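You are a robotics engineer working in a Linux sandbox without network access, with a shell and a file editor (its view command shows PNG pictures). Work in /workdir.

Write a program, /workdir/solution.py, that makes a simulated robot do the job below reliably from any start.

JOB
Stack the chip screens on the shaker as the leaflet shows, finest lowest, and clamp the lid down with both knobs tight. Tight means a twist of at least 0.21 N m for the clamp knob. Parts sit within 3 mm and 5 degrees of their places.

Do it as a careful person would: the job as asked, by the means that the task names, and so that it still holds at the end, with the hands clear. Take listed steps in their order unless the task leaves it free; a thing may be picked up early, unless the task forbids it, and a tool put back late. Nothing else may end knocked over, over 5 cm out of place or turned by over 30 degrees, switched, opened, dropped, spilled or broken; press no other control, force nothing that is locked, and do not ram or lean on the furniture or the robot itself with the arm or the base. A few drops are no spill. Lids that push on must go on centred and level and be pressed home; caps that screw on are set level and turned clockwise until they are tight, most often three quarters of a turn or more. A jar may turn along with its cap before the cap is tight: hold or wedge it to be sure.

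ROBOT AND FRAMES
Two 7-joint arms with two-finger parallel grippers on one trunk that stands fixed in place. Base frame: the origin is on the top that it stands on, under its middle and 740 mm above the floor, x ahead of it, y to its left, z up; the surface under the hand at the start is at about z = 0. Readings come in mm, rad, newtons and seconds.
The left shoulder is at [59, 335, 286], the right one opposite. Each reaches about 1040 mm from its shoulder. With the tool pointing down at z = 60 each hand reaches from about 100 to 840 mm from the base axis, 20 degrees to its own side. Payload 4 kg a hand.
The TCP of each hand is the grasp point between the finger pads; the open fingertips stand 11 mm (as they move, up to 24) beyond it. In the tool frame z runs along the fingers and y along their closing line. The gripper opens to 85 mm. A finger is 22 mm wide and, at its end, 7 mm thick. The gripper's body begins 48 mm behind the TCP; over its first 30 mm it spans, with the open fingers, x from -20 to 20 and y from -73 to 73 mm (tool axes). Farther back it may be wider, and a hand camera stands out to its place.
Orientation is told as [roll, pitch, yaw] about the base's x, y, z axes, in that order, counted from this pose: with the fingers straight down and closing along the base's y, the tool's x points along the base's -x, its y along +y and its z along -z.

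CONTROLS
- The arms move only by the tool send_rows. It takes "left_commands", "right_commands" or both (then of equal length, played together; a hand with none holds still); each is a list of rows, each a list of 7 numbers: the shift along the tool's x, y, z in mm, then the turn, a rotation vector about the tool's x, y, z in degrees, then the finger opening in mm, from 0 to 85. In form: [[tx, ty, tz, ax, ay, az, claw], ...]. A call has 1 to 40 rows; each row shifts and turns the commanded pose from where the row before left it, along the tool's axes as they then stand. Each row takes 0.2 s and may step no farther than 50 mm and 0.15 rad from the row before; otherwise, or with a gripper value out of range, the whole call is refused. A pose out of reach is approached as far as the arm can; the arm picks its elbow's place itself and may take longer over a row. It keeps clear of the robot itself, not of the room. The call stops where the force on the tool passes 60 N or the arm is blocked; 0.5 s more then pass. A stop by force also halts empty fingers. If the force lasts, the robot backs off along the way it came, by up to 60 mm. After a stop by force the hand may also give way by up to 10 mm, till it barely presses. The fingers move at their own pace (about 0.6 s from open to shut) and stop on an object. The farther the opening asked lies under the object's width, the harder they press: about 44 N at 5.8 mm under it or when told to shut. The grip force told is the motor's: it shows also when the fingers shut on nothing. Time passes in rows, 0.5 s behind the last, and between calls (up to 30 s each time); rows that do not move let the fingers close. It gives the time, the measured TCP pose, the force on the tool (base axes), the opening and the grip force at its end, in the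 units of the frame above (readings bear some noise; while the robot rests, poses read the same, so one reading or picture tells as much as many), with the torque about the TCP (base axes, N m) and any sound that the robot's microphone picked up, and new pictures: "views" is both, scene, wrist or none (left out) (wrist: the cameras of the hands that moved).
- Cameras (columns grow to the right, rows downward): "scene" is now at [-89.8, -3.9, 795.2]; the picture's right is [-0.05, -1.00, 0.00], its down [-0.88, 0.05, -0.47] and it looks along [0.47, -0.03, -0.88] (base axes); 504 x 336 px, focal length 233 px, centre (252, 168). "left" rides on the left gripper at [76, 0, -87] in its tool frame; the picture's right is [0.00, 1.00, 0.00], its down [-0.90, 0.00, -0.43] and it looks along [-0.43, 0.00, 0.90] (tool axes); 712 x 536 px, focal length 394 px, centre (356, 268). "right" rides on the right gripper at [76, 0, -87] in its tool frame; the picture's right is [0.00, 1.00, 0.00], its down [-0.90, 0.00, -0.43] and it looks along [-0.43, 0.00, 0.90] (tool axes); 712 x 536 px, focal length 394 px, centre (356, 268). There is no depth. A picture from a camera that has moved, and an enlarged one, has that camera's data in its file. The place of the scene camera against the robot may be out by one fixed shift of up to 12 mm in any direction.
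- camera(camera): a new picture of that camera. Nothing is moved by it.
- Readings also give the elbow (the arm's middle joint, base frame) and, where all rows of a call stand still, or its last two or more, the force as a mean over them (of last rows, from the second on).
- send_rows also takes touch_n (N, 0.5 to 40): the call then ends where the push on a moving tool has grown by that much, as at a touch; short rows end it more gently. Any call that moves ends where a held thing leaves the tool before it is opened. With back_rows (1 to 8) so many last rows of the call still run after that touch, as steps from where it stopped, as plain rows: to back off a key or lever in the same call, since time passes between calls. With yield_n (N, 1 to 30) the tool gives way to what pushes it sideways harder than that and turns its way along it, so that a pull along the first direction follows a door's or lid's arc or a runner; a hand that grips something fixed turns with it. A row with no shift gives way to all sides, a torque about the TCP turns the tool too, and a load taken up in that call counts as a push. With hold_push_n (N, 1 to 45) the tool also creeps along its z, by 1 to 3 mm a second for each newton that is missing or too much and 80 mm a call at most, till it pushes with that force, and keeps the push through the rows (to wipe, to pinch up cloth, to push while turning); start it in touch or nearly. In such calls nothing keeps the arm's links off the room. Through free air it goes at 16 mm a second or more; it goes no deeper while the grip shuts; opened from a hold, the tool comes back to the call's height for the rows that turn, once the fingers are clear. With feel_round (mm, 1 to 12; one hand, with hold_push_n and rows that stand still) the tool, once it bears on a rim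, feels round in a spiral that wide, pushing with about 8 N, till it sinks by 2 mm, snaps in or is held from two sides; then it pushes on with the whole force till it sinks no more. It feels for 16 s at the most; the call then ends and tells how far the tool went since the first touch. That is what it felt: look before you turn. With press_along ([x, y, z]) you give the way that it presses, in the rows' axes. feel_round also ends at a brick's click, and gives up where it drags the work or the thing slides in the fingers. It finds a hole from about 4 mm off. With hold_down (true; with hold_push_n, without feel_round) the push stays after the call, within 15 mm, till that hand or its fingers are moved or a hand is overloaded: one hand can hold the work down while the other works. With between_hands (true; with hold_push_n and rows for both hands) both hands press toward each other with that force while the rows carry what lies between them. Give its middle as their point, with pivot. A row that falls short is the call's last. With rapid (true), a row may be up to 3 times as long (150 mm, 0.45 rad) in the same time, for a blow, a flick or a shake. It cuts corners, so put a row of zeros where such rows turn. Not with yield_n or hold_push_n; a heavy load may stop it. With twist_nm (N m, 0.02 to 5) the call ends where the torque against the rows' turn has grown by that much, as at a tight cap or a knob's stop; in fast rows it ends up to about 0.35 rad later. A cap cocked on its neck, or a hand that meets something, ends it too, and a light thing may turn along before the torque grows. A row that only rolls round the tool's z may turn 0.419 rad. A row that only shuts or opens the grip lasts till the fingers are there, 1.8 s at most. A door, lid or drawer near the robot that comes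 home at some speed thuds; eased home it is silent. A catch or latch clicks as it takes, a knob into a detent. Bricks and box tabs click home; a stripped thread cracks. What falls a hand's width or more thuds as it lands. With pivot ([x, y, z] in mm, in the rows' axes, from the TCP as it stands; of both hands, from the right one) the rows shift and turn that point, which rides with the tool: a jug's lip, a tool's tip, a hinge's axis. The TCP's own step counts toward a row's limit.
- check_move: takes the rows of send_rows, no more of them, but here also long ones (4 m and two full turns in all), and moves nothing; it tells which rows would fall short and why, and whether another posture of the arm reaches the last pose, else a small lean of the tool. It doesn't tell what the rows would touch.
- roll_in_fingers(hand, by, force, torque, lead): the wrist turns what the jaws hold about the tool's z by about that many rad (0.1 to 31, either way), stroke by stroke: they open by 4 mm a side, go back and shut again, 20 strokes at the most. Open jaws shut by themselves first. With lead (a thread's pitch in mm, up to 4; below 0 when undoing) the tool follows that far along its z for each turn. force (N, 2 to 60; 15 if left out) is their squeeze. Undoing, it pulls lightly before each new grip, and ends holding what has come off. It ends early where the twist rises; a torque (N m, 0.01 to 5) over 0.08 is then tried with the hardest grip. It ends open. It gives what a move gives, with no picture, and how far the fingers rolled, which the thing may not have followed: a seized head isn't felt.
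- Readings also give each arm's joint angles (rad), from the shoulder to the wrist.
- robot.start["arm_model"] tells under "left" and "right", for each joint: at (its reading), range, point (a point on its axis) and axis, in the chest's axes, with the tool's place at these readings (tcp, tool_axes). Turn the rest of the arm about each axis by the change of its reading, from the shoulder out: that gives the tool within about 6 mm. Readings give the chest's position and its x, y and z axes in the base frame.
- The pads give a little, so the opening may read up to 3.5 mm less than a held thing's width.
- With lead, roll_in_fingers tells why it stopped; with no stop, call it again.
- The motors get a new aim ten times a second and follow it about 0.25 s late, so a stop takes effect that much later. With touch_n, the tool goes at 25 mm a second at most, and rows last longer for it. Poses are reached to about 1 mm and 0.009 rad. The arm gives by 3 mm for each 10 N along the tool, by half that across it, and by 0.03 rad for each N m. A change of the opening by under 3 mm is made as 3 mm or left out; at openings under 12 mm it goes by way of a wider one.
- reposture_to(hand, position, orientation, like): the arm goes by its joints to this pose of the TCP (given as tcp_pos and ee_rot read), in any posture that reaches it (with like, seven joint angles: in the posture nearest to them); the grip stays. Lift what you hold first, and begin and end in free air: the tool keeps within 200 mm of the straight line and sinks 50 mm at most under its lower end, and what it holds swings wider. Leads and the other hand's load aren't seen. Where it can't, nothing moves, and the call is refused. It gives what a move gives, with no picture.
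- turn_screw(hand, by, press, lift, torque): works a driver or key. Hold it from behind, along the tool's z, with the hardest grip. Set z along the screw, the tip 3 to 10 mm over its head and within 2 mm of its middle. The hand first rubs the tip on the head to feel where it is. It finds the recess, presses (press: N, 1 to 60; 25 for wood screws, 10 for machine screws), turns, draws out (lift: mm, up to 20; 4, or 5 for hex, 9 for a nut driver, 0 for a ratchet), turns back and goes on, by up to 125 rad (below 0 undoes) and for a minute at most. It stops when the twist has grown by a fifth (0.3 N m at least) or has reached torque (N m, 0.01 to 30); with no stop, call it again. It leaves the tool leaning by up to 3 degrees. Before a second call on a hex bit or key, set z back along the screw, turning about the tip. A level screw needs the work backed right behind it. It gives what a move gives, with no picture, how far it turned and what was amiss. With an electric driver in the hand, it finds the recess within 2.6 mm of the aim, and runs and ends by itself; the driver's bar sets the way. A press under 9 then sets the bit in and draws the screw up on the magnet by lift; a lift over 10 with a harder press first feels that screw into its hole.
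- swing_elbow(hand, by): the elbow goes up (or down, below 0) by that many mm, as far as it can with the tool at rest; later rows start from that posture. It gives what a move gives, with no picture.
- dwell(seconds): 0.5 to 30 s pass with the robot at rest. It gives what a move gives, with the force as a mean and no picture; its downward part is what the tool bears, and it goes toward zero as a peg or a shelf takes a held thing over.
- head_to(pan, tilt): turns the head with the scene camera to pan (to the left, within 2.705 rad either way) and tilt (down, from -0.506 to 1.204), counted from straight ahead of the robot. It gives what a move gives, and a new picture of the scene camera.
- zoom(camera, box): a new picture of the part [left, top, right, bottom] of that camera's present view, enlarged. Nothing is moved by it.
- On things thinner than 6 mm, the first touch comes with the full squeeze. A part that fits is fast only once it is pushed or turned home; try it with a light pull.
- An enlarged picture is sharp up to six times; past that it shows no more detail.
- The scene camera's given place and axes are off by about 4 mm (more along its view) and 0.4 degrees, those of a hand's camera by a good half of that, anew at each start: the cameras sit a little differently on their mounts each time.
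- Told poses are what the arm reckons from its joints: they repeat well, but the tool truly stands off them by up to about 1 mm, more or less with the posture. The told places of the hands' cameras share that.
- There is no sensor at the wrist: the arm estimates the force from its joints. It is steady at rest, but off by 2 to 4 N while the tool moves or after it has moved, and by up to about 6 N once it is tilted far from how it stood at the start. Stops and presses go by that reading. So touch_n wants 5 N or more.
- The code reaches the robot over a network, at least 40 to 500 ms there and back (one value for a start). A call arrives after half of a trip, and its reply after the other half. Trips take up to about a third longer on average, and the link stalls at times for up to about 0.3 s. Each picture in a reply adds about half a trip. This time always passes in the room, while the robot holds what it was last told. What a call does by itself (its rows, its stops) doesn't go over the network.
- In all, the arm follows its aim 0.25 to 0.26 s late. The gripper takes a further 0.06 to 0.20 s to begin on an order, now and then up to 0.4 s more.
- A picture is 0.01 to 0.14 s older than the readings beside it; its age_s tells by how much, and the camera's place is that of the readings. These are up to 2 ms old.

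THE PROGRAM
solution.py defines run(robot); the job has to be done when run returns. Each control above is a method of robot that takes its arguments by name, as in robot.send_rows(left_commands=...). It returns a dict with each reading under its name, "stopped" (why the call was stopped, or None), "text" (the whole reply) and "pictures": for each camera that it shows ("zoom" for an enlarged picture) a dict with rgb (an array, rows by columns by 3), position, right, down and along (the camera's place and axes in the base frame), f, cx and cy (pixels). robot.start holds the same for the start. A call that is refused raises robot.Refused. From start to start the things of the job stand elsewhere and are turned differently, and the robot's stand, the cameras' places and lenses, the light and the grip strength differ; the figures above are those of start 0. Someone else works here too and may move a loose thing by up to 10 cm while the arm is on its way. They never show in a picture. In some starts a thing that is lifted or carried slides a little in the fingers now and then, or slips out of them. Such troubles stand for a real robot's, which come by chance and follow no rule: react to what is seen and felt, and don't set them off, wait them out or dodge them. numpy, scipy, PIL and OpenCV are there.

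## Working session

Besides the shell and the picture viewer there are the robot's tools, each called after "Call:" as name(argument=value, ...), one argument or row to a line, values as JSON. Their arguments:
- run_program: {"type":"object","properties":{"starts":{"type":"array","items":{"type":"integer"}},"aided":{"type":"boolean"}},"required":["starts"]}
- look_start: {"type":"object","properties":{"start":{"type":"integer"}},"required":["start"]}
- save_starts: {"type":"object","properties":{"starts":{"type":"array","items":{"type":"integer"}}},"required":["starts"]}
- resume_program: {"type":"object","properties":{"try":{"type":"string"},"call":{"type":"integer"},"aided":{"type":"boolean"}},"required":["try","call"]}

Start 0 reads:
t: 0.0
left_tcp_pos: [430.5, 515.9, 371.2]
left_ee_rot: [-0.002, 0.0, 0.002]
left_force: [0.0, 0.0, 0.0]
left_torque: [0.0, 0.0, 0.0]
left_gripper_width: 85.1
left_finger_force: 0.1
left_joint angles: [-0.134, 0.248, 0.452, 1.384, -0.108, 1.536, -2.564]
left_elbow: [164.0, 350.0, 693.0]
right_tcp_pos: [376.2, -0.4, 442.1]
right_ee_rot: [0.002, -0.002, 0.0]
right_force: [0.0, 0.0, 0.0]
right_torque: [0.0, 0.0, 0.0]
right_gripper_width: 85.1
right_finger_force: 0.1
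right_joint angles: [0.805, 0.365, 0.003, 0.972, -0.002, 1.803, 2.34]
right_elbow: [168.1, -225.0, 679.0]
chest position: [0.1, -0.1, 285.8]
chest axes: [[1.0, 0.0, 0.0], [0.0, 1.0, 0.0], [0.0, 0.0, 1.0]]
head pan, tilt: [-0.054, 1.084]
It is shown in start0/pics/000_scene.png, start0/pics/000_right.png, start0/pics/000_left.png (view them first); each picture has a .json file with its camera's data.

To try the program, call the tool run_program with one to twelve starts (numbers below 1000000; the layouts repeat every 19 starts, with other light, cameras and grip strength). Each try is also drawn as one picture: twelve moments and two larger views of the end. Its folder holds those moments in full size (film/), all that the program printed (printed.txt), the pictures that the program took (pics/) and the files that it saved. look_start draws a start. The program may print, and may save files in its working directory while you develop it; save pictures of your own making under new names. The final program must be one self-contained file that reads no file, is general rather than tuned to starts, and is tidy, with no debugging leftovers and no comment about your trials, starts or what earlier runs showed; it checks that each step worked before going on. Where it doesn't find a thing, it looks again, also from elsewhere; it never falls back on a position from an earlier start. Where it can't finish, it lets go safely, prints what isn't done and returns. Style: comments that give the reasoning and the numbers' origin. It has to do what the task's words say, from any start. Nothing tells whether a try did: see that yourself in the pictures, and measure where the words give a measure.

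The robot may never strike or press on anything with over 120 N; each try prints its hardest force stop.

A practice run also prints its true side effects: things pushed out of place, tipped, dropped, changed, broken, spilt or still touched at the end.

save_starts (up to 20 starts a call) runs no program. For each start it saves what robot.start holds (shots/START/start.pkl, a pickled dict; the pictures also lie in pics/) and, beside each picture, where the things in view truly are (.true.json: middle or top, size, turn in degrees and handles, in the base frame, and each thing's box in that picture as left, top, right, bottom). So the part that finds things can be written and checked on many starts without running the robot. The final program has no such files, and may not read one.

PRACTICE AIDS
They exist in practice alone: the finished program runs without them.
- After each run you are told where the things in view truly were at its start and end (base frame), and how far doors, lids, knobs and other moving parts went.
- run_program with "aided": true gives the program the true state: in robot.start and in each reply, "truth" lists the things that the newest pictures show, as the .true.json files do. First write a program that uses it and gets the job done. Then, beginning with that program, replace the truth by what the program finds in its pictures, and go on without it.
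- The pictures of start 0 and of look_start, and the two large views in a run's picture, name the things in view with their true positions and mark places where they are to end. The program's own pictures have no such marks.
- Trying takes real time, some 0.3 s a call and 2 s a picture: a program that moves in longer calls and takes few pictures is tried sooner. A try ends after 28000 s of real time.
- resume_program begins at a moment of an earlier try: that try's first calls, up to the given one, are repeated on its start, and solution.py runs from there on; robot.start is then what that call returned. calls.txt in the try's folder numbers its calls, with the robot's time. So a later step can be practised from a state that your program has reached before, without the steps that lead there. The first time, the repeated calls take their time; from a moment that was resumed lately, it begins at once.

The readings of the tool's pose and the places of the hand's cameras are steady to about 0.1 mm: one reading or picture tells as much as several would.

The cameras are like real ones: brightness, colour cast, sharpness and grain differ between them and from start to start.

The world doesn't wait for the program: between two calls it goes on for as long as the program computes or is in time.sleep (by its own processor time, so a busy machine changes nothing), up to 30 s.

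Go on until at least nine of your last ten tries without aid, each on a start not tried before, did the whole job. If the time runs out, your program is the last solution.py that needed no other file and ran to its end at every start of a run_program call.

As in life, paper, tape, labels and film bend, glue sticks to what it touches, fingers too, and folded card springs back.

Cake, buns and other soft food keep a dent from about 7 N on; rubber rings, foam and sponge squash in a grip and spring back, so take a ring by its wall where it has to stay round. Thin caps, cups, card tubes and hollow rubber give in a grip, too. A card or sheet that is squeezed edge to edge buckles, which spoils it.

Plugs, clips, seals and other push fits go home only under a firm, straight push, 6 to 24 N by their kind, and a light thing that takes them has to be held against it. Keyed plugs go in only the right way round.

```bash
cd /workdir; ls -laR . | head -50; cat start0/pics/*.json; nproc; free -g; python3 -V; pip list 2>/dev/null
```

```text
.:
total 16
drwxr-xr-x  4 agent agent 4096 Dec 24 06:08 .
drwxr-xr-x 22 root  root  4096 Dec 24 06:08 ..
drwxr-xr-x  2 agent agent 4096 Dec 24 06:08 pics
drwxr-xr-x  3 agent agent 4096 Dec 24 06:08 start0

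./pics:
total 8
drwxr-xr-x 2 agent agent 4096 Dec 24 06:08 .
drwxr-xr-x 4 agent agent 4096 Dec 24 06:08 ..

./start0:
total 12
drwxr-xr-x 3 agent agent 4096 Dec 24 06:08 .
drwxr-xr-x 4 agent agent 4096 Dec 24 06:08 ..
drwxr-xr-x 2 agent agent 4096 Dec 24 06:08 pics

./start0/pics:
total 1160
drwxr-xr-x 2 agent agent   4096 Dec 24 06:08 .
drwxr-xr-x 3 agent agent   4096 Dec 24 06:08 ..
-rw-r--r-- 1 agent agent    191 Jan  1  1970 000_left.json
-rw-r--r-- 1 agent agent 402757 Jan  1  1970 000_left.png
-rw-r--r-- 1 agent agent    190 Jan  1  1970 000_right.json
-rw-r--r-- 1 agent agent 502062 Jan  1  1970 000_right.png
-rw-r--r-- 1 agent agent    195 Jan  1  1970 000_scene.json
-rw-r--r-- 1 agent agent 256649 Jan  1  1970 000_scene.png
{"position": [355.8, 515.6, 459.0], "right": [-0.002, 1.0, 0.0008], "down": [0.9027, 0.0015, 0.4304], "along": [0.4304, 0.0016, -0.9027], "f": 393.6, "cx": 356.0, "cy": 268.0, "age_s": 0.027}{"position": [300.7, -0.7, 528.1], "right": [-0.0012, 1.0, 0.0032], "down": [0.902, -0.0003, 0.4318], "along": [0.4318, 0.0034, -0.9019], "f": 393.6, "cx": 356.0, "cy": 268.0, "age_s": 0.03}{"position": [-89.8, -3.9, 795.2], "right": [-0.0549, -0.9985, 0.0], "down": [-0.8828, 0.0486, -0.4672], "along": [0.4665, -0.0257, -0.8841], "f": 233.1, "cx": 252.0, "cy": 168.0, "age_s": 0.033}2
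               total        used        free      shared  buff/cache   available
Mem:               3           0           3           0           0           3
Swap:              0           0           0
Python 3.13.15
```

View /workdir/start0/pics/000_scene.png

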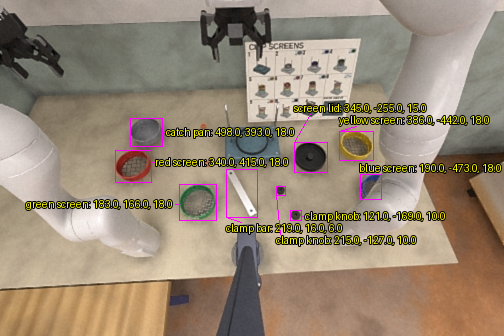

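View /workdir/start0/pics/000_right.png

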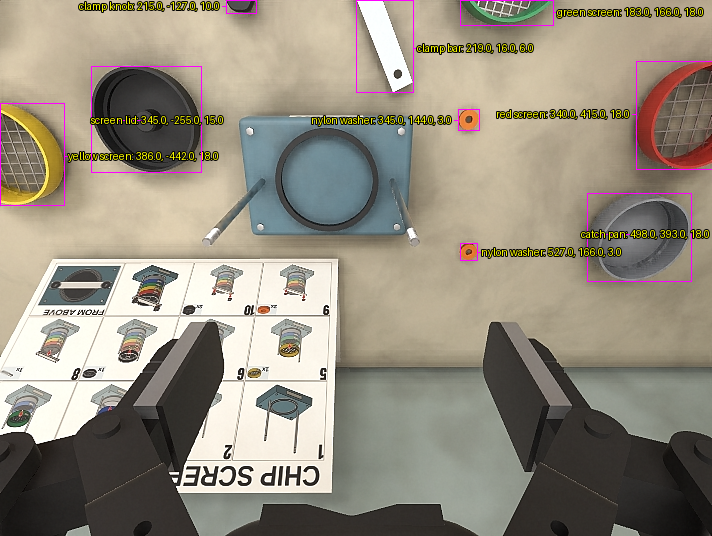

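View /workdir/start0/pics/000_left.png

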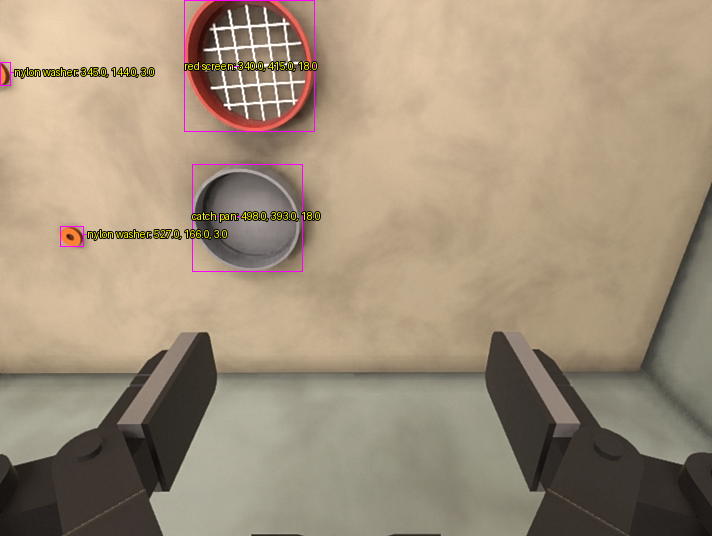

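Call:
save_starts(
  starts=[0,1,2,3,4,5,6,7,8,9,10,11,12,13,14,15,16,17,18],
)

```text
shots/0: start.pkl, pics/000_scene.true.json, pics/000_right.true.json, pics/000_left.true.json
shots/1: start.pkl, pics/000_scene.true.json, pics/000_right.true.json, pics/000_left.true.json
shots/2: start.pkl, pics/000_scene.true.json, pics/000_right.true.json, pics/000_left.true.json
shots/3: start.pkl, pics/000_scene.true.json, pics/000_right.true.json, pics/000_left.true.json
shots/4: start.pkl, pics/000_scene.true.json, pics/000_right.true.json, pics/000_left.true.json
shots/5: start.pkl, pics/000_scene.true.json, pics/000_right.true.json, pics/000_left.true.json
shots/6: start.pkl, pics/000_scene.true.json, pics/000_right.true.json, pics/000_left.true.json
shots/7: start.pkl, pics/000_scene.true.json, pics/000_right.true.json, pics/000_left.true.json
shots/8: start.pkl, pics/000_scene.true.json, pics/000_right.true.json, pics/000_left.true.json
shots/9: start.pkl, pics/000_scene.true.json, pics/000_right.true.json, pics/000_left.true.json
shots/10: start.pkl, pics/000_scene.true.json, pics/000_right.true.json, pics/000_left.true.json
shots/11: start.pkl, pics/000_scene.true.json, pics/000_right.true.json, pics/000_left.true.json
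shots/12: start.pkl, pics/000_scene.true.json, pics/000_right.true.json, pics/000_left.true.json
shots/13: start.pkl, pics/000_scene.true.json, pics/000_right.true.json, pics/000_left.true.json
shots/14: start.pkl, pics/000_scene.true.json, pics/000_right.true.json, pics/000_left.true.json
shots/15: start.pkl, pics/000_scene.true.json, pics/000_right.true.json, pics/000_left.true.json
shots/16: start.pkl, pics/000_scene.true.json, pics/000_right.true.json, pics/000_left.true.json
shots/17: start.pkl, pics/000_scene.true.json, pics/000_right.true.json, pics/000_left.true.json
shots/18: start.pkl, pics/000_scene.true.json, pics/000_right.true.json, pics/000_left.true.json
```

```bash
cd /workdir; ls -R shots | head -40; python3 -c "
import numpy, scipy, cv2, PIL; print(numpy.__version__, scipy.__version__, cv2.__version__, PIL.__version__)
import pickle
d=pickle.load(open('shots/0/start.pkl','rb'))
for k,v in d.items():
    if k=='pictures':
        for c,p in v.items(): print(c,{a:(b if a!='rgb' else b.shape) for a,b in p.items()})
    else: print(k,v)
"; python3 -c "import matplotlib; print(matplotlib.__version__)"; python3 -c "import sklearn"; python3 -c "import torch"
```

```text
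shots:
0
1
10
11
12
13
14
15
16
17
18
2
3
4
5
6
7
8
9

shots/0:
pics
start.pkl

shots/0/pics:
000_left.json
000_left.png
000_left.true.json
000_right.json
000_right.png
000_right.true.json
000_scene.json
000_scene.png
000_scene.true.json

shots/1:
pics
start.pkl

2.3.5 1.16.1 4.12.0 12.3.0
stopped None
text t: 0.0
left_tcp_pos: [430.5, 515.9, 371.2]
left_ee_rot: [-0.002, 0.0, 0.002]
left_force: [0.0, 0.0, 0.0]
left_torque: [0.0, 0.0, 0.0]
left_gripper_width: 85.1
left_finger_force: 0.1
left_joint angles: [-0.134, 0.248, 0.452, 1.384, -0.108, 1.536, -2.564]
left_elbow: [164.0, 350.0, 693.0]
right_tcp_pos: [376.2, -0.4, 442.1]
right_ee_rot: [0.002, -0.002, 0.0]
right_force: [0.0, 0.0, 0.0]
right_torque: [0.0, 0.0, 0.0]
right_gripper_width: 85.1
right_finger_force: 0.1
right_joint angles: [0.805, 0.365, 0.003, 0.972, -0.002, 1.803, 2.34]
right_elbow: [168.1, -225.0, 679.0]
chest position: [0.1, -0.1, 285.8]
chest axes: [[1.0, 0.0, 0.0], [0.0, 1.0, 0.0], [0.0, 0.0, 1.0]]
head pan, tilt: [-0.054, 1.084]
t 0.0
left_tcp_pos [430.5, 515.9, 371.2]
left_ee_rot [-0.002, 0.0, 0.002]
left_force [0.0, 0.0, 0.0]
left_torque [0.0, 0.0, 0.0]
left_gripper_width 85.1
left_finger_force 0.1
left_joint angles [-0.134, 0.248, 0.452, 1.384, -0.108, 1.536, -2.564]
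left_elbow [164.0, 350.0, 693.0]
right_tcp_pos [376.2, -0.4, 442.1]
right_ee_rot [0.002, -0.002, 0.0]
right_force [0.0, 0.0, 0.0]
right_torque [0.0, 0.0, 0.0]
right_gripper_width 85.1
right_finger_force 0.1
right_joint angles [0.805, 0.365, 0.003, 0.972, -0.002, 1.803, 2.34]
right_elbow [168.1, -225.0, 679.0]
chest position [0.1, -0.1, 285.8]
chest axes [[1.0, 0.0, 0.0], [0.0, 1.0, 0.0], [0.0, 0.0, 1.0]]
head pan, tilt [-0.054, 1.084]
scene {'position': array([-89.8,  -3.9, 795.2]), 'right': array([-0.0549, -0.9985,  0.    ]), 'down': array([-0.8828,  0.0486, -0.4672]), 'along': array([ 0.4665, -0.0257, -0.8841]), 'f': 233.1, 'cx': 252.0, 'cy': 168.0, 'age_s': 0.033, 'rgb': (336, 504, 3)}
right {'position': array([300.7,  -0.7, 528.1]), 'right': array([-0.0012,  1.    ,  0.0032]), 'down': array([ 9.020e-01, -3.000e-04,  4.318e-01]), 'along': array([ 0.4318,  0.0034, -0.9019]), 'f': 393.6, 'cx': 356.0, 'cy': 268.0, 'age_s': 0.03, 'rgb': (536, 712, 3)}
left {'position': array([355.8, 515.6, 459. ]), 'right': array([-2.e-03,  1.e+00,  8.e-04]), 'down': array([0.9027, 0.0015, 0.4304]), 'along': array([ 0.4304,  0.0016, -0.9027]), 'f': 393.6, 'cx': 356.0, 'cy': 268.0, 'age_s': 0.027, 'rgb': (536, 712, 3)}
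arm_model {'left': {'at': [-0.13439, 0.24766, 0.45256, 1.38422, -0.10821, 1.53519, -2.56441], 'range': [[-3.05433, 3.05433], [-2.19911, 2.19911], [-3.05433, 3.05433], [0.03491, 2.53073], [-3.05433, 3.05433], [-2.04204, 2.04204], [-3.05433, 3.05433]], 'point': [[60.0, 330.0, -128.3], [59.3, 335.3, 0.0], [109.5, 348.6, 204.0], [164.1, 350.1, 407.3], [341.9, 458.8, 398.9], [430.6, 516.5, 395.1], [430.6, 516.2, 227.6]], 'axis': [[0.0, 0.0, -1.0], [-0.134, 0.991, 0.0], [0.2428, 0.0328, 0.9695], [-0.5406, 0.8344, 0.1071], [0.8365, 0.5467, -0.0367], [-0.5471, 0.8371, -0.0007], [-0.0005, -0.0012, -1.0]], 'slides': [False, False, False, False, False, False, False], 'tcp': [430.5, 516.0, 85.6], 'tool_axes': [[-1.0, -0.0017, 0.0005], [-0.0017, 1.0, -0.0012], [-0.0005, -0.0012, -1.0]]}, 'right': {'at': [0.80529, 0.36495, 0.00367, 0.9725, -0.00175, 1.80223, 2.33996], 'range': [[-3.05433, 3.05433], [-2.19911, 2.19911], [-3.05433, 3.05433], [0.03491, 2.53073], [-3.05433, 3.05433], [-2.04204, 2.04204], [-3.05433, 3.05433]], 'point': [[60.0, -330.0, -128.3], [63.9, -333.7, 0.0], [120.5, -284.0, 196.6], [168.0, -225.4, 393.1], [304.3, -75.2, 441.2], [375.8, -1.0, 465.7], [375.9, -0.6, 298.3]], 'axis': [[0.0, 0.0, 1.0], [-0.7211, 0.6929, 0.0], [-0.2473, -0.2574, -0.9341], [-0.7187, 0.6953, -0.0013], [-0.6763, -0.6995, -0.2311], [-0.719, 0.695, 0.0004], [-0.0009, -0.0016, 1.0]], 'slides': [False, False, False, False, False, False, False], 'tcp': [376.0, -0.4, 156.2], 'tool_axes': [[-1.0, -0.0007, -0.0009], [-0.0007, 1.0, 0.0016], [0.0009, 0.0016, -1.0]]}}Traceback (most recent call last):
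  File "<string>", line 1, in <module>
    import matplotlib; print(matplotlib.__version__)
    ^^^^^^^^^^^^^^^^^
ModuleNotFoundError: No module named 'matplotlib'
Traceback (most recent call last):
  File "<string>", line 1, in <module>
    import sklearn
ModuleNotFoundError: No module named 'sklearn'
Traceback (most recent call last):
  File "<string>", line 1, in <module>
    import torch
ModuleNotFoundError: No module named 'torch'
```

```bash
cd /workdir; cat shots/0/pics/000_scene.true.json; echo; cat shots/0/pics/000_right.true.json; echo; python3 -c "
from PIL import Image
import pickle
for k in range(4):
    W=Image.new('RGB',(504*3,336*2))
    for i in range(6):
        s=k*6+i
        if s>18: break
        d=pickle.load(open(f'shots/{s}/start.pkl','rb'))
        W.paste(Image.fromarray(d['pictures']['scene']['rgb']),((i%3)*504,(i//3)*336))
    W.save(f'pics/scenes{k}.png')
"
```

```text
{"time_s": 0.0, "things": [{"name": "catch pan", "centre": [498.0, 393.0, 18.0], "size": [120.0, 120.0, 36.0], "yaw": 77.0, "tilt": 0, "foot_top_z": [0.0, 36.0], "box": [130, 118, 162, 146]}, {"name": "blue screen", "centre": [190.0, -473.0, 18.0], "size": [120.0, 120.0, 36.0], "yaw": -172.0, "tilt": 0, "foot_top_z": [0.0, 36.0], "box": [360, 174, 381, 199]}, {"name": "green screen", "centre": [183.0, 166.0, 18.0], "size": [120.0, 120.0, 36.0], "yaw": -101.0, "tilt": 0, "foot_top_z": [0.0, 36.0], "box": [179, 184, 216, 220]}, {"name": "yellow screen", "centre": [386.0, -442.0, 18.0], "size": [120.0, 120.0, 36.0], "yaw": 1.0, "tilt": 0, "foot_top_z": [0.0, 36.0], "box": [339, 131, 373, 160]}, {"name": "red screen", "centre": [340.0, 415.0, 18.0], "size": [120.0, 120.0, 36.0], "yaw": 93.0, "tilt": 0, "foot_top_z": [0.0, 36.0], "box": [115, 150, 151, 182]}, {"name": "screen lid",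 "centre": [345.0, -255.0, 15.0], "size": [120.0, 120.0, 30.0], "yaw": -70.0, "tilt": 0, "foot_top_z": [0.0, 30.0], "box": [294, 142, 327, 172]}, {"name": "clamp bar", "centre": [219.0, 16.0, 6.0], "size": [196.0, 26.0, 12.0], "yaw": -155.0, "tilt": 0, "foot_top_z": [0.0, 12.0], "box": [226, 169, 257, 217]}, {"name": "nylon washer", "centre": [345.0, 144.0, 3.0], "size": [24.0, 24.0, 6.0], "yaw": -48.0, "tilt": 0, "foot_top_z": [0.0, 6.0]}, {"name": "nylon washer", "centre": [527.0, 166.0, 3.0], "size": [24.0, 24.0, 6.0], "yaw": 109.0, "tilt": 0, "foot_top_z": [0.0, 6.0]}, {"name": "clamp knob", "centre": [215.0, -127.0, 10.0], "size": [33.0, 33.0, 20.0], "yaw": 149.0, "tilt": 0, "foot_top_z": [0.0, 20.0], "box": [276, 186, 285, 195]}, {"name": "clamp knob", "centre": [121.0, -169.0, 10.0], "size": [33.0, 33.0, 20.0], "yaw": 94.0, "tilt": 0, "foot_top_z": [0.0, 20.0], "box": [290, 210, 301, 220]}]}
{"time_s": 0.0, "things": [{"name": "catch pan", "centre": [498.0, 393.0, 18.0], "size": [120.0, 120.0, 36.0], "yaw": 77.0, "tilt": 0, "foot_top_z": [0.0, 36.0], "box": [587, 193, 691, 281]}, {"name": "blue screen", "centre": [190.0, -473.0, 18.0], "size": [120.0, 120.0, 36.0], "yaw": -172.0, "tilt": 0, "foot_top_z": [0.0, 36.0]}, {"name": "green screen", "centre": [183.0, 166.0, 18.0], "size": [120.0, 120.0, 36.0], "yaw": -101.0, "tilt": 0, "foot_top_z": [0.0, 36.0], "box": [460, 0, 553, 25]}, {"name": "yellow screen", "centre": [386.0, -442.0, 18.0], "size": [120.0, 120.0, 36.0], "yaw": 1.0, "tilt": 0, "foot_top_z": [0.0, 36.0], "box": [0, 103, 64, 205]}, {"name": "red screen", "centre": [340.0, 415.0, 18.0], "size": [120.0, 120.0, 36.0], "yaw": 93.0, "tilt": 0, "foot_top_z": [0.0, 36.0], "box": [636, 61, 712, 169]}, {"name": "screen lid", "centre": [345.0, -255.0, 15.0], "size":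 [120.0, 120.0, 30.0], "yaw": -70.0, "tilt": 0, "foot_top_z": [0.0, 30.0], "box": [91, 66, 201, 172]}, {"name": "clamp bar", "centre": [219.0, 16.0, 6.0], "size": [196.0, 26.0, 12.0], "yaw": -155.0, "tilt": 0, "foot_top_z": [0.0, 12.0], "box": [356, 0, 413, 92]}, {"name": "nylon washer", "centre": [345.0, 144.0, 3.0], "size": [24.0, 24.0, 6.0], "yaw": -48.0, "tilt": 0, "foot_top_z": [0.0, 6.0], "box": [458, 109, 479, 130]}, {"name": "nylon washer", "centre": [527.0, 166.0, 3.0], "size": [24.0, 24.0, 6.0], "yaw": 109.0, "tilt": 0, "foot_top_z": [0.0, 6.0], "box": [460, 243, 477, 260]}, {"name": "clamp knob", "centre": [215.0, -127.0, 10.0], "size": [33.0, 33.0, 20.0], "yaw": 149.0, "tilt": 0, "foot_top_z": [0.0, 20.0], "box": [226, 0, 256, 13]}, {"name": "clamp knob", "centre": [121.0, -169.0, 10.0], "size": [33.0, 33.0, 20.0], "yaw": 94.0, "tilt": 0, "foot_top_z": [0.0, 20.0]}]}
```

View /workdir/pics/scenes0.png

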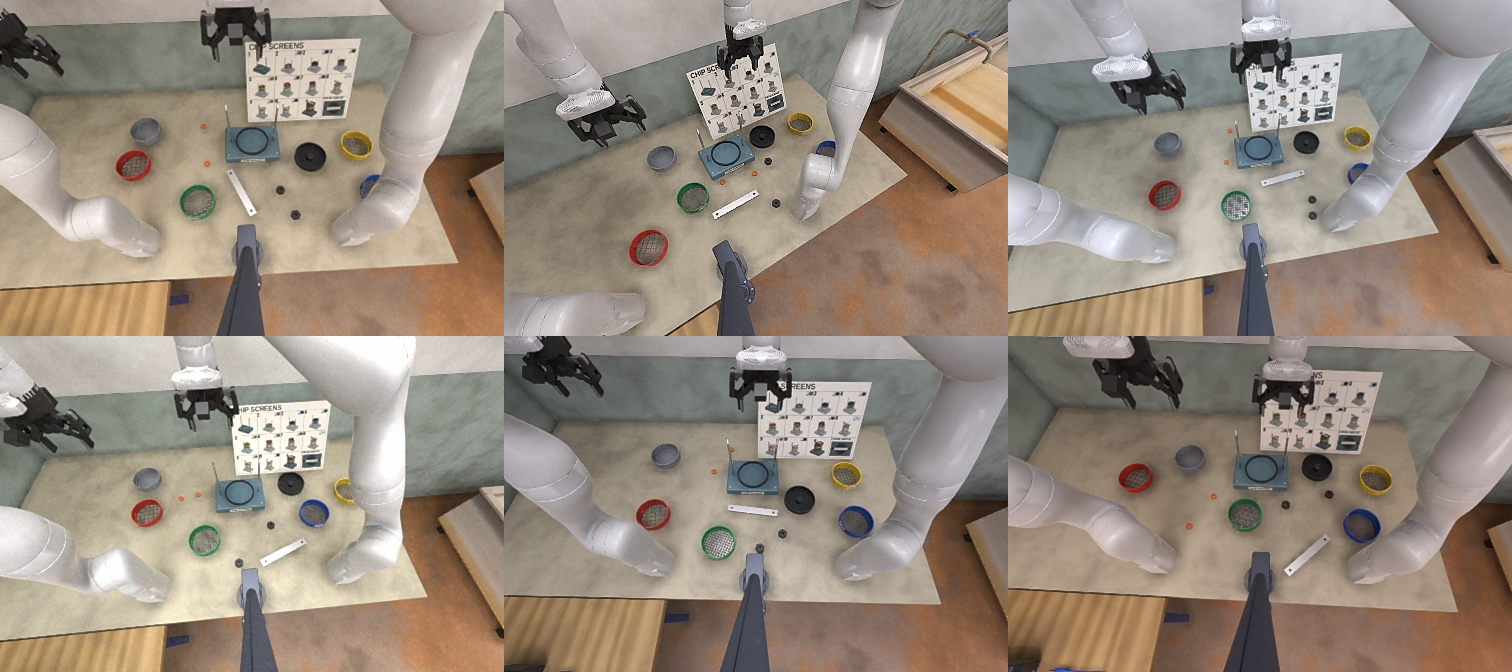

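View /workdir/pics/scenes1.png

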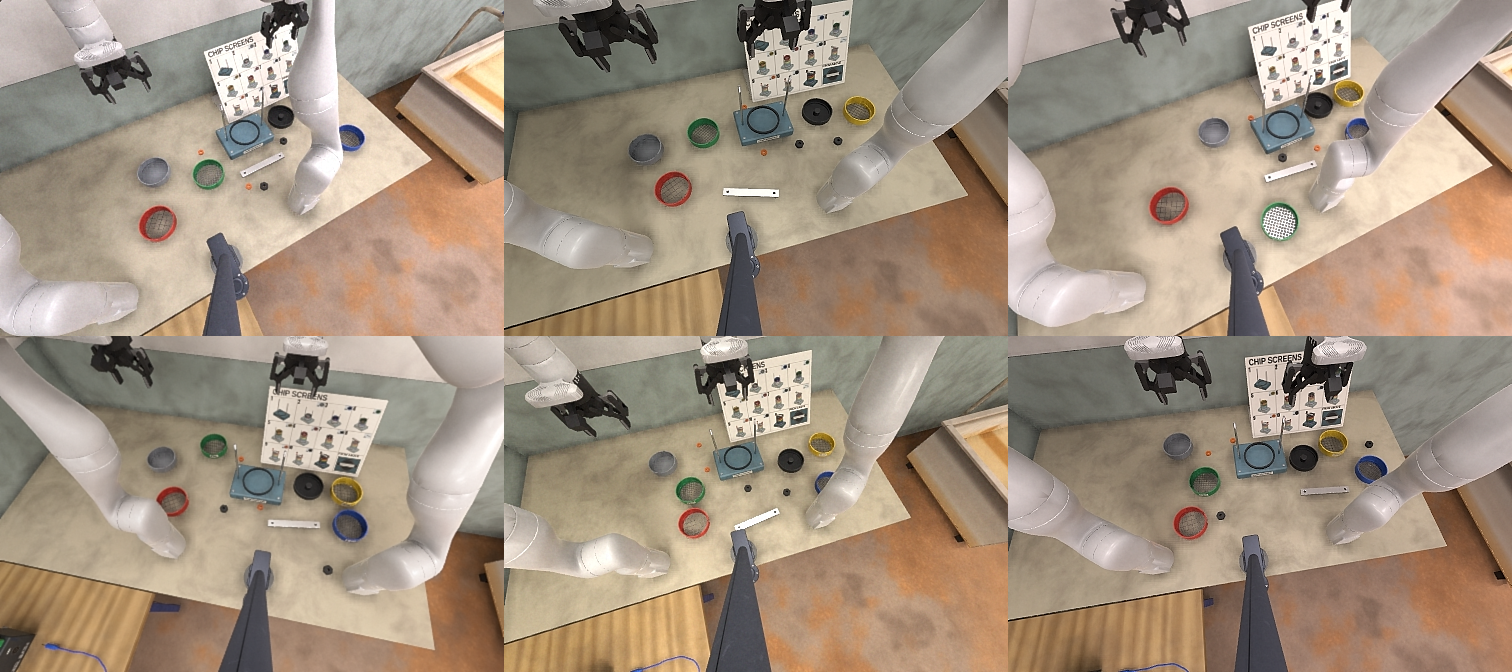

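View /workdir/pics/scenes2.png

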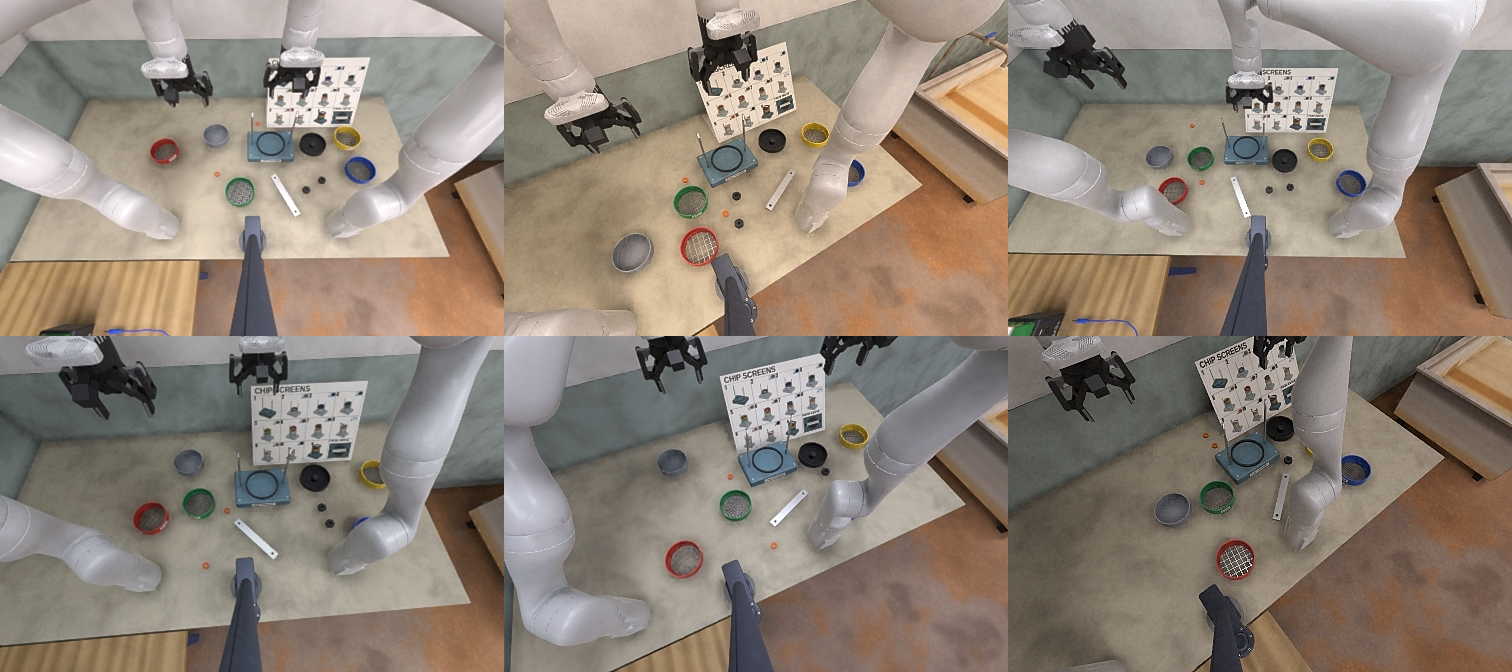

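```bash
cd /workdir; python3 -c "
import json,pickle
for s in range(19):
    T={}
    d=pickle.load(open(f'shots/{s}/start.pkl','rb'))
    print('--',s,'L',d['left_tcp_pos'],d['left_ee_rot'],'R',d['right_tcp_pos'],d['right_ee_rot'],d['head pan, tilt'],d['chest position'],d['pictures']['scene']['f'],d['pictures']['left']['f'],d['pictures']['right']['f'])
    t=json.load(open(f'shots/{s}/pics/000_scene.true.json'))['things']
    print('   ',' | '.join('%s %d,%d,%d y%d'%(x['name'].split()[0] if x['name'].split()[0] not in('clamp','screen') else x['name'].split()[1],*x['centre'],x['yaw']) for x in t))
    if s: print('   ',[ (x['name'],x['size']) for x in t if x['size'] not in ([120,120,36],[120,120,30],[196,26,12],[24,24,6],[33,33,20])])
"
```

```text
-- 0 L [430.5, 515.9, 371.2] [-0.002, 0.0, 0.002] R [376.2, -0.4, 442.1] [0.002, -0.002, 0.0] [-0.054, 1.084] [0.1, -0.1, 285.8] 233.1 393.6 393.6
    catch 498,393,18 y77 | blue 190,-473,18 y-172 | green 183,166,18 y-101 | yellow 386,-442,18 y1 | red 340,415,18 y93 | lid 345,-255,15 y-70 | bar 219,16,6 y-155 | nylon 345,144,3 y-48 | nylon 527,166,3 y109 | knob 215,-127,10 y149 | knob 121,-169,10 y94
-- 1 L [366.6, 83.3, 378.3] [0.0, -0.002, -0.002] R [450.5, -305.4, 371.4] [0.0, -0.002, -0.002] [-0.529, 1.035] [0.0, 0.0, 285.8] 212.7 393.6 393.6
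    catch 546,64,18 y104 | blue 193,-586,18 y29 | green 304,16,18 y-72 | yellow 400,-574,18 y-99 | red 207,220,18 y-124 | lid 428,-377,15 y81 | bar 200,-118,6 y90 | nylon 284,-251,3 y-4 | nylon 318,-115,3 y37 | knob 120,-253,10 y-29 | knob 301,-330,10 y-111 | leaflet 634,-385,133 y-90
    [('leaflet', [420.0, 193.0, 265.0])]
-- 2 L [332.6, 175.0, 416.4] [0.0, 0.0, 0.0] R [366.4, -86.3, 441.8] [0.0, 0.0, 0.0] [-0.168, 1.087] [0.1, -0.1, 285.7] 199.2 393.6 393.6
    catch 519,327,18 y-173 | blue 210,-506,18 y88 | green 172,44,18 y-94 | yellow 405,-555,18 y-166 | red 264,327,18 y96 | lid 424,-315,15 y98 | bar 266,-169,6 y-83 | nylon 564,35,3 y29 | nylon 387,69,3 y94 | knob 149,-265,10 y-99 | knob 84,-248,10 y-142
    []
-- 3 L [341.3, 422.7, 422.0] [0.0, 0.0, 0.0] R [370.0, 66.8, 435.1] [0.002, -0.002, 0.0] [-0.094, 1.045] [-0.0, 0.1, 285.9] 209.9 393.6 393.6
    catch 540,435,18 y28 | blue 296,-289,18 y-83 | green 218,164,18 y179 | yellow 390,-464,18 y144 | red 362,408,18 y96 | lid 457,-221,15 y3 | bar 148,-140,6 y112 | nylon 446,204,3 y109 | nylon 432,279,3 y95 | knob 261,-103,10 y-136 | knob 119,36,10 y57
    []
-- 4 L [419.9, 465.4, 402.7] [0.0, 0.0, 0.0] R [376.1, -7.5, 401.2] [0.0, 0.0, 0.0] [0.017, 1.107] [-0.1, 0.0, 285.8] 219.7 393.6 393.6
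    catch 519,401,18 y-90 | blue 224,-377,18 y-161 | green 132,132,18 y162 | yellow 430,-371,18 y-76 | red 237,390,18 y100 | lid 314,-172,15 y82 | bar 268,14,6 y84 | nylon 453,186,3 y-141 | nylon 576,117,3 y-133 | knob 172,-100,10 y59 | knob 116,-17,10 y108
    []
-- 5 L [288.7, 241.1, 443.0] [0.0, 0.0, 0.0] R [374.9, -34.4, 356.9] [0.0, 0.0, 0.0] [0.052, 1.114] [0.1, 0.0, 285.7] 233.4 393.6 393.6
    catch 463,305,18 y-3 | blue 207,-347,18 y116 | green 227,65,18 y-130 | yellow 400,-425,18 y85 | red 361,499,18 y73 | lid 450,-205,15 y87 | bar 99,-158,6 y132 | nylon 305,192,3 y149 | nylon 180,263,3 y159 | knob 278,-82,10 y169 | knob 332,-246,10 y78 | leaflet 634,-185,133 y-90
    [('leaflet', [420.0, 193.0, 265.0])]
-- 6 L [459.0, 29.7, 366.3] [0.0, 0.0, 0.002] R [462.7, -456.7, 362.4] [0.0, 0.0, 0.0] [-0.501, 1.075] [0.1, 0.1, 285.7] 221.5 393.6 393.6
    catch 430,108,18 y178 | blue 189,-668,18 y166 | green 319,-75,18 y161 | yellow 414,-660,18 y42 | red 227,158,18 y54 | lid 429,-477,15 y1 | bar 260,-285,6 y-90 | nylon 439,-88,3 y-82 | nylon 204,-190,3 y-177 | knob 314,-419,10 y-143 | knob 173,-240,10 y-153 | leaflet 623,-465,133 y-88
    [('leaflet', [420.0, 193.0, 265.0])]
-- 7 L [353.7, 129.5, 444.5] [0.0, 0.0, 0.002] R [334.8, -171.4, 428.5] [0.0, 0.0, 0.0] [-0.267, 1.164] [0.1, 0.1, 285.9] 228.6 393.6 393.6
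    catch 413,272,18 y-158 | blue 123,-461,18 y-100 | green 429,51,18 y35 | yellow 373,-579,18 y-49 | red 230,192,18 y25 | lid 413,-413,15 y95 | bar 152,-67,6 y73 | nylon 522,-133,3 y-84 | nylon 296,-156,3 y-40 | knob 265,-445,10 y149 | knob 291,-296,10 y137
    []
-- 8 L [458.7, -33.3, 413.3] [0.0, 0.0, 0.0] R [355.2, -412.0, 449.1] [0.0, 0.0, -0.002] [-0.445, 1.124] [-0.1, -0.1, 285.7] 238.6 393.6 393.6
    catch 458,-89,18 y168 | blue 212,-599,18 y179 | green 45,-157,18 y-131 | yellow 399,-666,18 y-88 | red 250,148,18 y158 | lid 403,-520,15 y91 | bar 192,-280,6 y-97 | nylon 473,-249,3 y-176 | nylon 235,-418,3 y173 | knob 251,-277,10 y97 | knob 206,-469,10 y116 | leaflet 584,-535,133 y-90
    [('leaflet', [420.0, 193.0, 265.0])]
-- 9 L [430.4, 456.5, 377.0] [0.002, 0.0, 0.0] R [459.6, -14.9, 385.3] [0.0, 0.0, 0.0] [0.19, 1.11] [-0.0, 0.1, 285.9] 220.1 393.6 393.6
    catch 411,499,18 y45 | blue 248,-304,18 y-87 | green 526,296,18 y-74 | yellow 393,-289,18 y-88 | red 224,384,18 y35 | lid 395,-139,15 y174 | bar 222,-99,6 y98 | nylon 491,164,3 y78 | knob 234,179,10 y92 | knob 72,-231,10 y-126 | leaflet 584,-135,133 y-90
    [('leaflet', [420.0, 193.0, 265.0])]
-- 10 L [380.4, 258.2, 366.0] [0.0, 0.002, 0.002] R [368.5, -77.7, 393.7] [0.0, 0.0, 0.0] [-0.284, 1.197] [0.0, 0.1, 286.0] 193.3 393.6 393.6
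    catch 497,253,18 y36 | blue 177,-435,18 y6 | green 323,154,18 y-97 | yellow 387,-489,18 y-106 | red 173,163,18 y4 | lid 345,-318,15 y-95 | bar 118,-88,6 y97 | nylon 568,77,3 y121 | nylon 418,66,3 y4 | knob 267,-89,10 y-160 | knob 200,-247,10 y30
    []
-- 11 L [360.6, 105.9, 410.5] [0.0, 0.0, 0.0] R [319.7, -198.5, 397.6] [0.0, 0.0, 0.0] [-0.159, 1.201] [0.0, -0.1, 285.7] 213.6 393.6 393.6
    catch 532,253,18 y-129 | blue 288,-531,18 y103 | green 341,149,18 y-99 | yellow 442,-413,18 y-89 | red 176,212,18 y8 | lid 390,-271,15 y88 | bar 232,-323,6 y-95 | nylon 489,130,3 y99 | nylon 539,17,3 y63 | knob 189,100,10 y87 | knob 417,-574,10 y86 | leaflet 634,-285,133 y-90
    [('leaflet', [420.0, 193.0, 265.0])]
-- 12 L [332.2, 176.8, 374.0] [0.0, 0.0, 0.002] R [360.4, -106.4, 375.6] [0.0, 0.0, 0.002] [-0.005, 1.1] [-0.0, -0.0, 285.8] 200.1 393.6 393.6
    catch 476,169,18 y-163 | blue 288,-466,18 y108 | green 194,50,18 y169 | yellow 456,-445,18 y-86 | red 394,397,18 y-41 | lid 425,-282,15 y171 | bar 186,-134,6 y26 | nylon 563,-29,3 y153 | nylon 284,153,3 y167 | knob 202,-224,10 y81 | knob 245,-297,10 y81 | leaflet 634,-285,133 y-90
    [('leaflet', [420.0, 193.0, 265.0])]
-- 13 L [365.8, 91.5, 378.3] [0.002, 0.0, 0.0] R [325.5, -189.3, 462.4] [-0.002, 0.0, 0.0] [-0.525, 1.016] [0.1, 0.1, 285.7] 228.4 393.6 393.6
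    catch 244,239,18 y-172 | blue 132,-582,18 y-63 | green 320,10,18 y-90 | yellow 350,-583,18 y-53 | red 156,43,18 y174 | lid 419,-403,15 y116 | bar 205,-311,6 y118 | nylon 223,-81,3 y73 | nylon 430,-3,3 y50 | knob 262,-147,10 y84 | knob 162,-106,10 y92
    []
-- 14 L [345.3, 419.5, 450.2] [0.0, 0.0, 0.0] R [375.3, 28.8, 333.7] [0.0, -0.002, 0.0] [0.007, 1.096] [-0.1, 0.1, 285.8] 188.3 393.6 393.6
    catch 369,482,18 y-105 | blue 242,-408,18 y141 | green 363,282,18 y-108 | yellow 419,-294,18 y3 | red 198,378,18 y-177 | lid 358,-119,15 y-84 | bar 181,84,6 y23 | nylon 580,369,3 y-44 | nylon 248,264,3 y-59 | knob 210,-44,10 y9 | knob 224,-137,10 y-41 | leaflet 634,-135,133 y-90
    [('leaflet', [420.0, 193.0, 265.0])]
-- 15 L [309.0, 215.5, 460.1] [0.002, 0.002, 0.001] R [454.5, -69.2, 382.0] [0.002, 0.002, -0.002] [-0.075, 1.114] [0.0, -0.1, 285.8] 226.4 393.6 393.6
    catch 509,206,18 y85 | blue 143,-451,18 y-4 | green 313,159,18 y-102 | yellow 389,-551,18 y17 | red 266,334,18 y-33 | lid 394,-304,15 y86 | bar 164,-42,6 y42 | nylon 283,56,3 y15 | nylon 81,135,3 y28 | knob 263,-306,10 y-66 | knob 196,-321,10 y-163 | leaflet 579,-274,133 y-91
    [('leaflet', [420.0, 193.0, 265.0])]
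-- 16 L [456.6, -51.3, 421.2] [-0.002, 0.0, 0.002] R [326.8, -433.4, 444.4] [0.0, 0.002, 0.0] [-0.412, 1.108] [-0.0, 0.0, 285.7] 227.4 393.6 393.6
    catch 573,74,18 y176 | blue 121,-462,18 y-5 | green 284,-94,18 y11 | yellow 395,-694,18 y157 | red 165,137,18 y20 | lid 379,-480,15 y-90 | bar 201,-281,6 y113 | nylon 425,-123,3 y-175 | nylon 90,-164,3 y-116 | knob 285,-488,10 y1
    []
-- 17 L [456.1, -57.8, 407.9] [0.0, 0.0, 0.0] R [428.7, -514.2, 353.9] [0.0, 0.0, 0.0] [-0.658, 1.093] [-0.1, -0.1, 286.0] 250.6 393.6 393.6
    catch 387,-45,18 y-6 | blue 121,-661,18 y-175 | green 336,-192,18 y-94 | yellow 279,-644,18 y109 | red 114,-116,18 y170 | lid 451,-581,15 y94 | bar 207,-382,6 y129 | nylon 623,-320,3 y159 | nylon 554,-320,3 y4 | knob 310,-502,10 y90 | leaflet 634,-585,133 y-90
    [('leaflet', [420.0, 193.0, 265.0])]
-- 18 L [398.0, 229.5, 365.9] [0.0, 0.0, 0.0] R [432.7, -155.7, 361.5] [0.0, 0.0, 0.0] [-0.145, 1.129] [0.0, -0.2, 285.8] 226.1 393.6 393.6
    catch 483,346,18 y-39 | blue 229,-474,18 y-73 | green 358,154,18 y-107 | yellow 438,-466,18 y-86 | red 130,172,18 y-11 | lid 301,-296,15 y94 | bar 555,102,6 y-152 | nylon 549,-66,3 y-25 | nylon 319,-104,3 y37 | knob 228,-81,10 y108 | knob 177,-313,10 y179 | leaflet 623,-319,133 y-90
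    [('leaflet', [420.0, 193.0, 265.0])]
```

Call:
look_start(
  start=1,
)

```text
t: 0.0
left_tcp_pos: [366.6, 83.3, 378.3]
left_ee_rot: [0.0, -0.002, -0.002]
left_force: [0.0, 0.0, 0.0]
left_torque: [0.0, 0.0, 0.0]
left_gripper_width: 85.2
left_finger_force: 0.0
left_joint angles: [0.464, 0.202, -0.269, 1.41, 0.054, 1.536, 2.414]
left_elbow: [137.1, 298.1, 698.0]
right_tcp_pos: [450.5, -305.4, 371.4]
right_ee_rot: [0.0, -0.002, -0.002]
right_force: [0.0, 0.0, 0.0]
right_torque: [0.0, 0.0, 0.0]
right_gripper_width: 85.2
right_finger_force: 0.0
right_joint angles: [-0.806, 0.538, -1.482, 1.417, 0.538, 1.656, 2.531]
right_elbow: [197.1, -489.0, 651.2]
chest position: [0.0, 0.0, 285.8]
chest axes: [[1.0, 0.0, 0.0], [0.0, 1.0, 0.0], [0.0, 0.0, 1.0]]
head pan, tilt: [-0.529, 1.035]
pictures: runs/002_start1/pics/000_scene.png, runs/002_start1/pics/000_right.png, runs/002_start1/pics/000_left.png
```

View /workdir/runs/002_start1/pics/000_right.png

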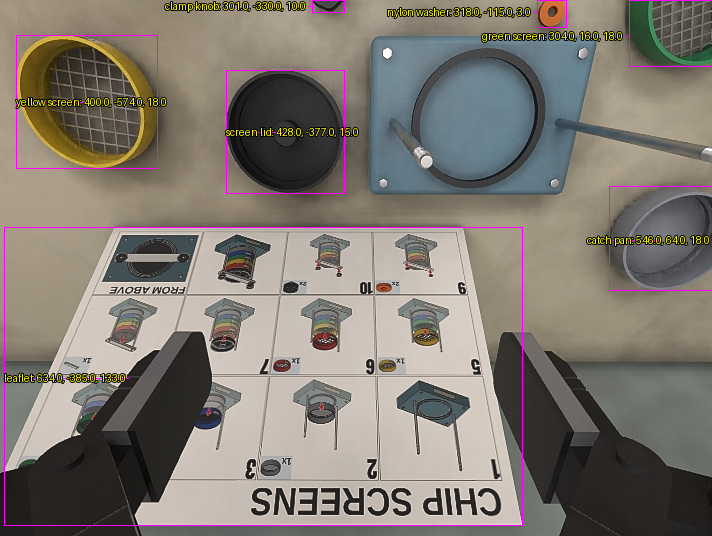

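View /workdir/runs/002_start1/pics/000_scene.png

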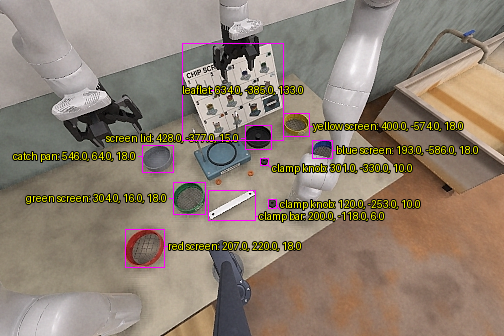

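```bash
cd /workdir; mkdir -p dev; cat > dev/base.py <<'EOF'
import numpy as np, cv2, pickle, math
from scipy.spatial.transform import Rotation as Rot
R0=np.diag([-1.,1.,-1.])
def rot_of(rpy): return Rot.from_euler('xyz',rpy).as_matrix()@R0
def down(yaw,pitch=0.,roll=0.): return Rot.from_euler('z',yaw).as_matrix()@Rot.from_euler('xy',[roll,pitch]).as_matrix()@R0
class Arm:
    def __init__(s,robot,side):
        s.r=robot;s.side=side;s.claw=85.;s.take(robot.start);s.sync()
    def take(s,o):
        s.o=o;s.mp=np.array(o[s.side+'_tcp_pos']);s.mR=rot_of(o[s.side+'_ee_rot'])
    def sync(s): s.p=s.mp.copy();s.R=s.mR.copy()
    def rows(s,p,R,claw=None,step=45.,ang=0.14):
        if claw is not None: s.claw=claw
        p=np.array(p,float);rv=Rot.from_matrix(s.R.T@R).as_rotvec()
        n=max(1,int(math.ceil(max(np.linalg.norm(p-s.p)/step,np.linalg.norm(rv)/ang))))
        d=(p-s.p)/n;out=[]
        for i in range(n):
            out.append([*map(float,s.R.T@d),*map(float,np.degrees(rv/n)),float(s.claw)])
            s.R=s.R@Rot.from_rotvec(rv/n).as_matrix()
        s.p=p;return out
    def send(s,rows,**k):
        for i in range(0,len(rows),40):
            o=s.r.send_rows(**{s.side+'_commands':rows[i:i+40]},**k);s.take(o)
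            if o['stopped']: print('STOP',o['stopped']);s.sync();break
        return o
    def go(s,p,R=None,claw=None,step=45.,ang=0.14,**k):
        return s.send(s.rows(p,s.R if R is None else R,claw,step,ang),**k)
def truth(o,name): return [t for t in o['truth'] if t['name']==name]
def dump(name,obj): pickle.dump(obj,open(name+'.pkl','wb'))
EOF
cat dev/base.py > solution.py; cat >> solution.py <<'EOF'
def run(robot):
    print(robot.start['truth'])
    R=Arm(robot,'right');L=Arm(robot,'left')
    o=R.go([400,-385,330],down(0,-0.5),views='wrist'); print(o['text']); print(o['truth'])
    for i,(a,b) in enumerate([(0,0),(1,0),(2,0),(0,1),(1,1),(2,1)]):
        robot.zoom(camera='right',box=[100+a*160,40+b*170,100+a*160+200,40+b*170+190])
    o=R.go([400,-235,300],down(0),views='both'); print(o['text']); print(o['truth'])
    o=R.go([300,-235,300],down(0,-0.3),views='wrist')
    robot.zoom(camera='right',box=[200,100,512,350])
    o=R.go([300,-330,300],down(0))
    o=R.go([300,-330,90],down(0),views='wrist')
    robot.zoom(camera='right',box=[280,150,432,270])
    o=R.go([200,-118,200],down(0),views='wrist')
    o=R.go([250,-118,100],down(0),views='wrist')
    o=R.go([250,-118,300],down(0))
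    o=R.go([400,-574,300],down(0))
    o=R.go([400,-574,150],down(0),views='wrist')
    o=R.go([300,-574,80],down(0,-0.6),views='wrist')
EOF
```

```text
(no output)
```

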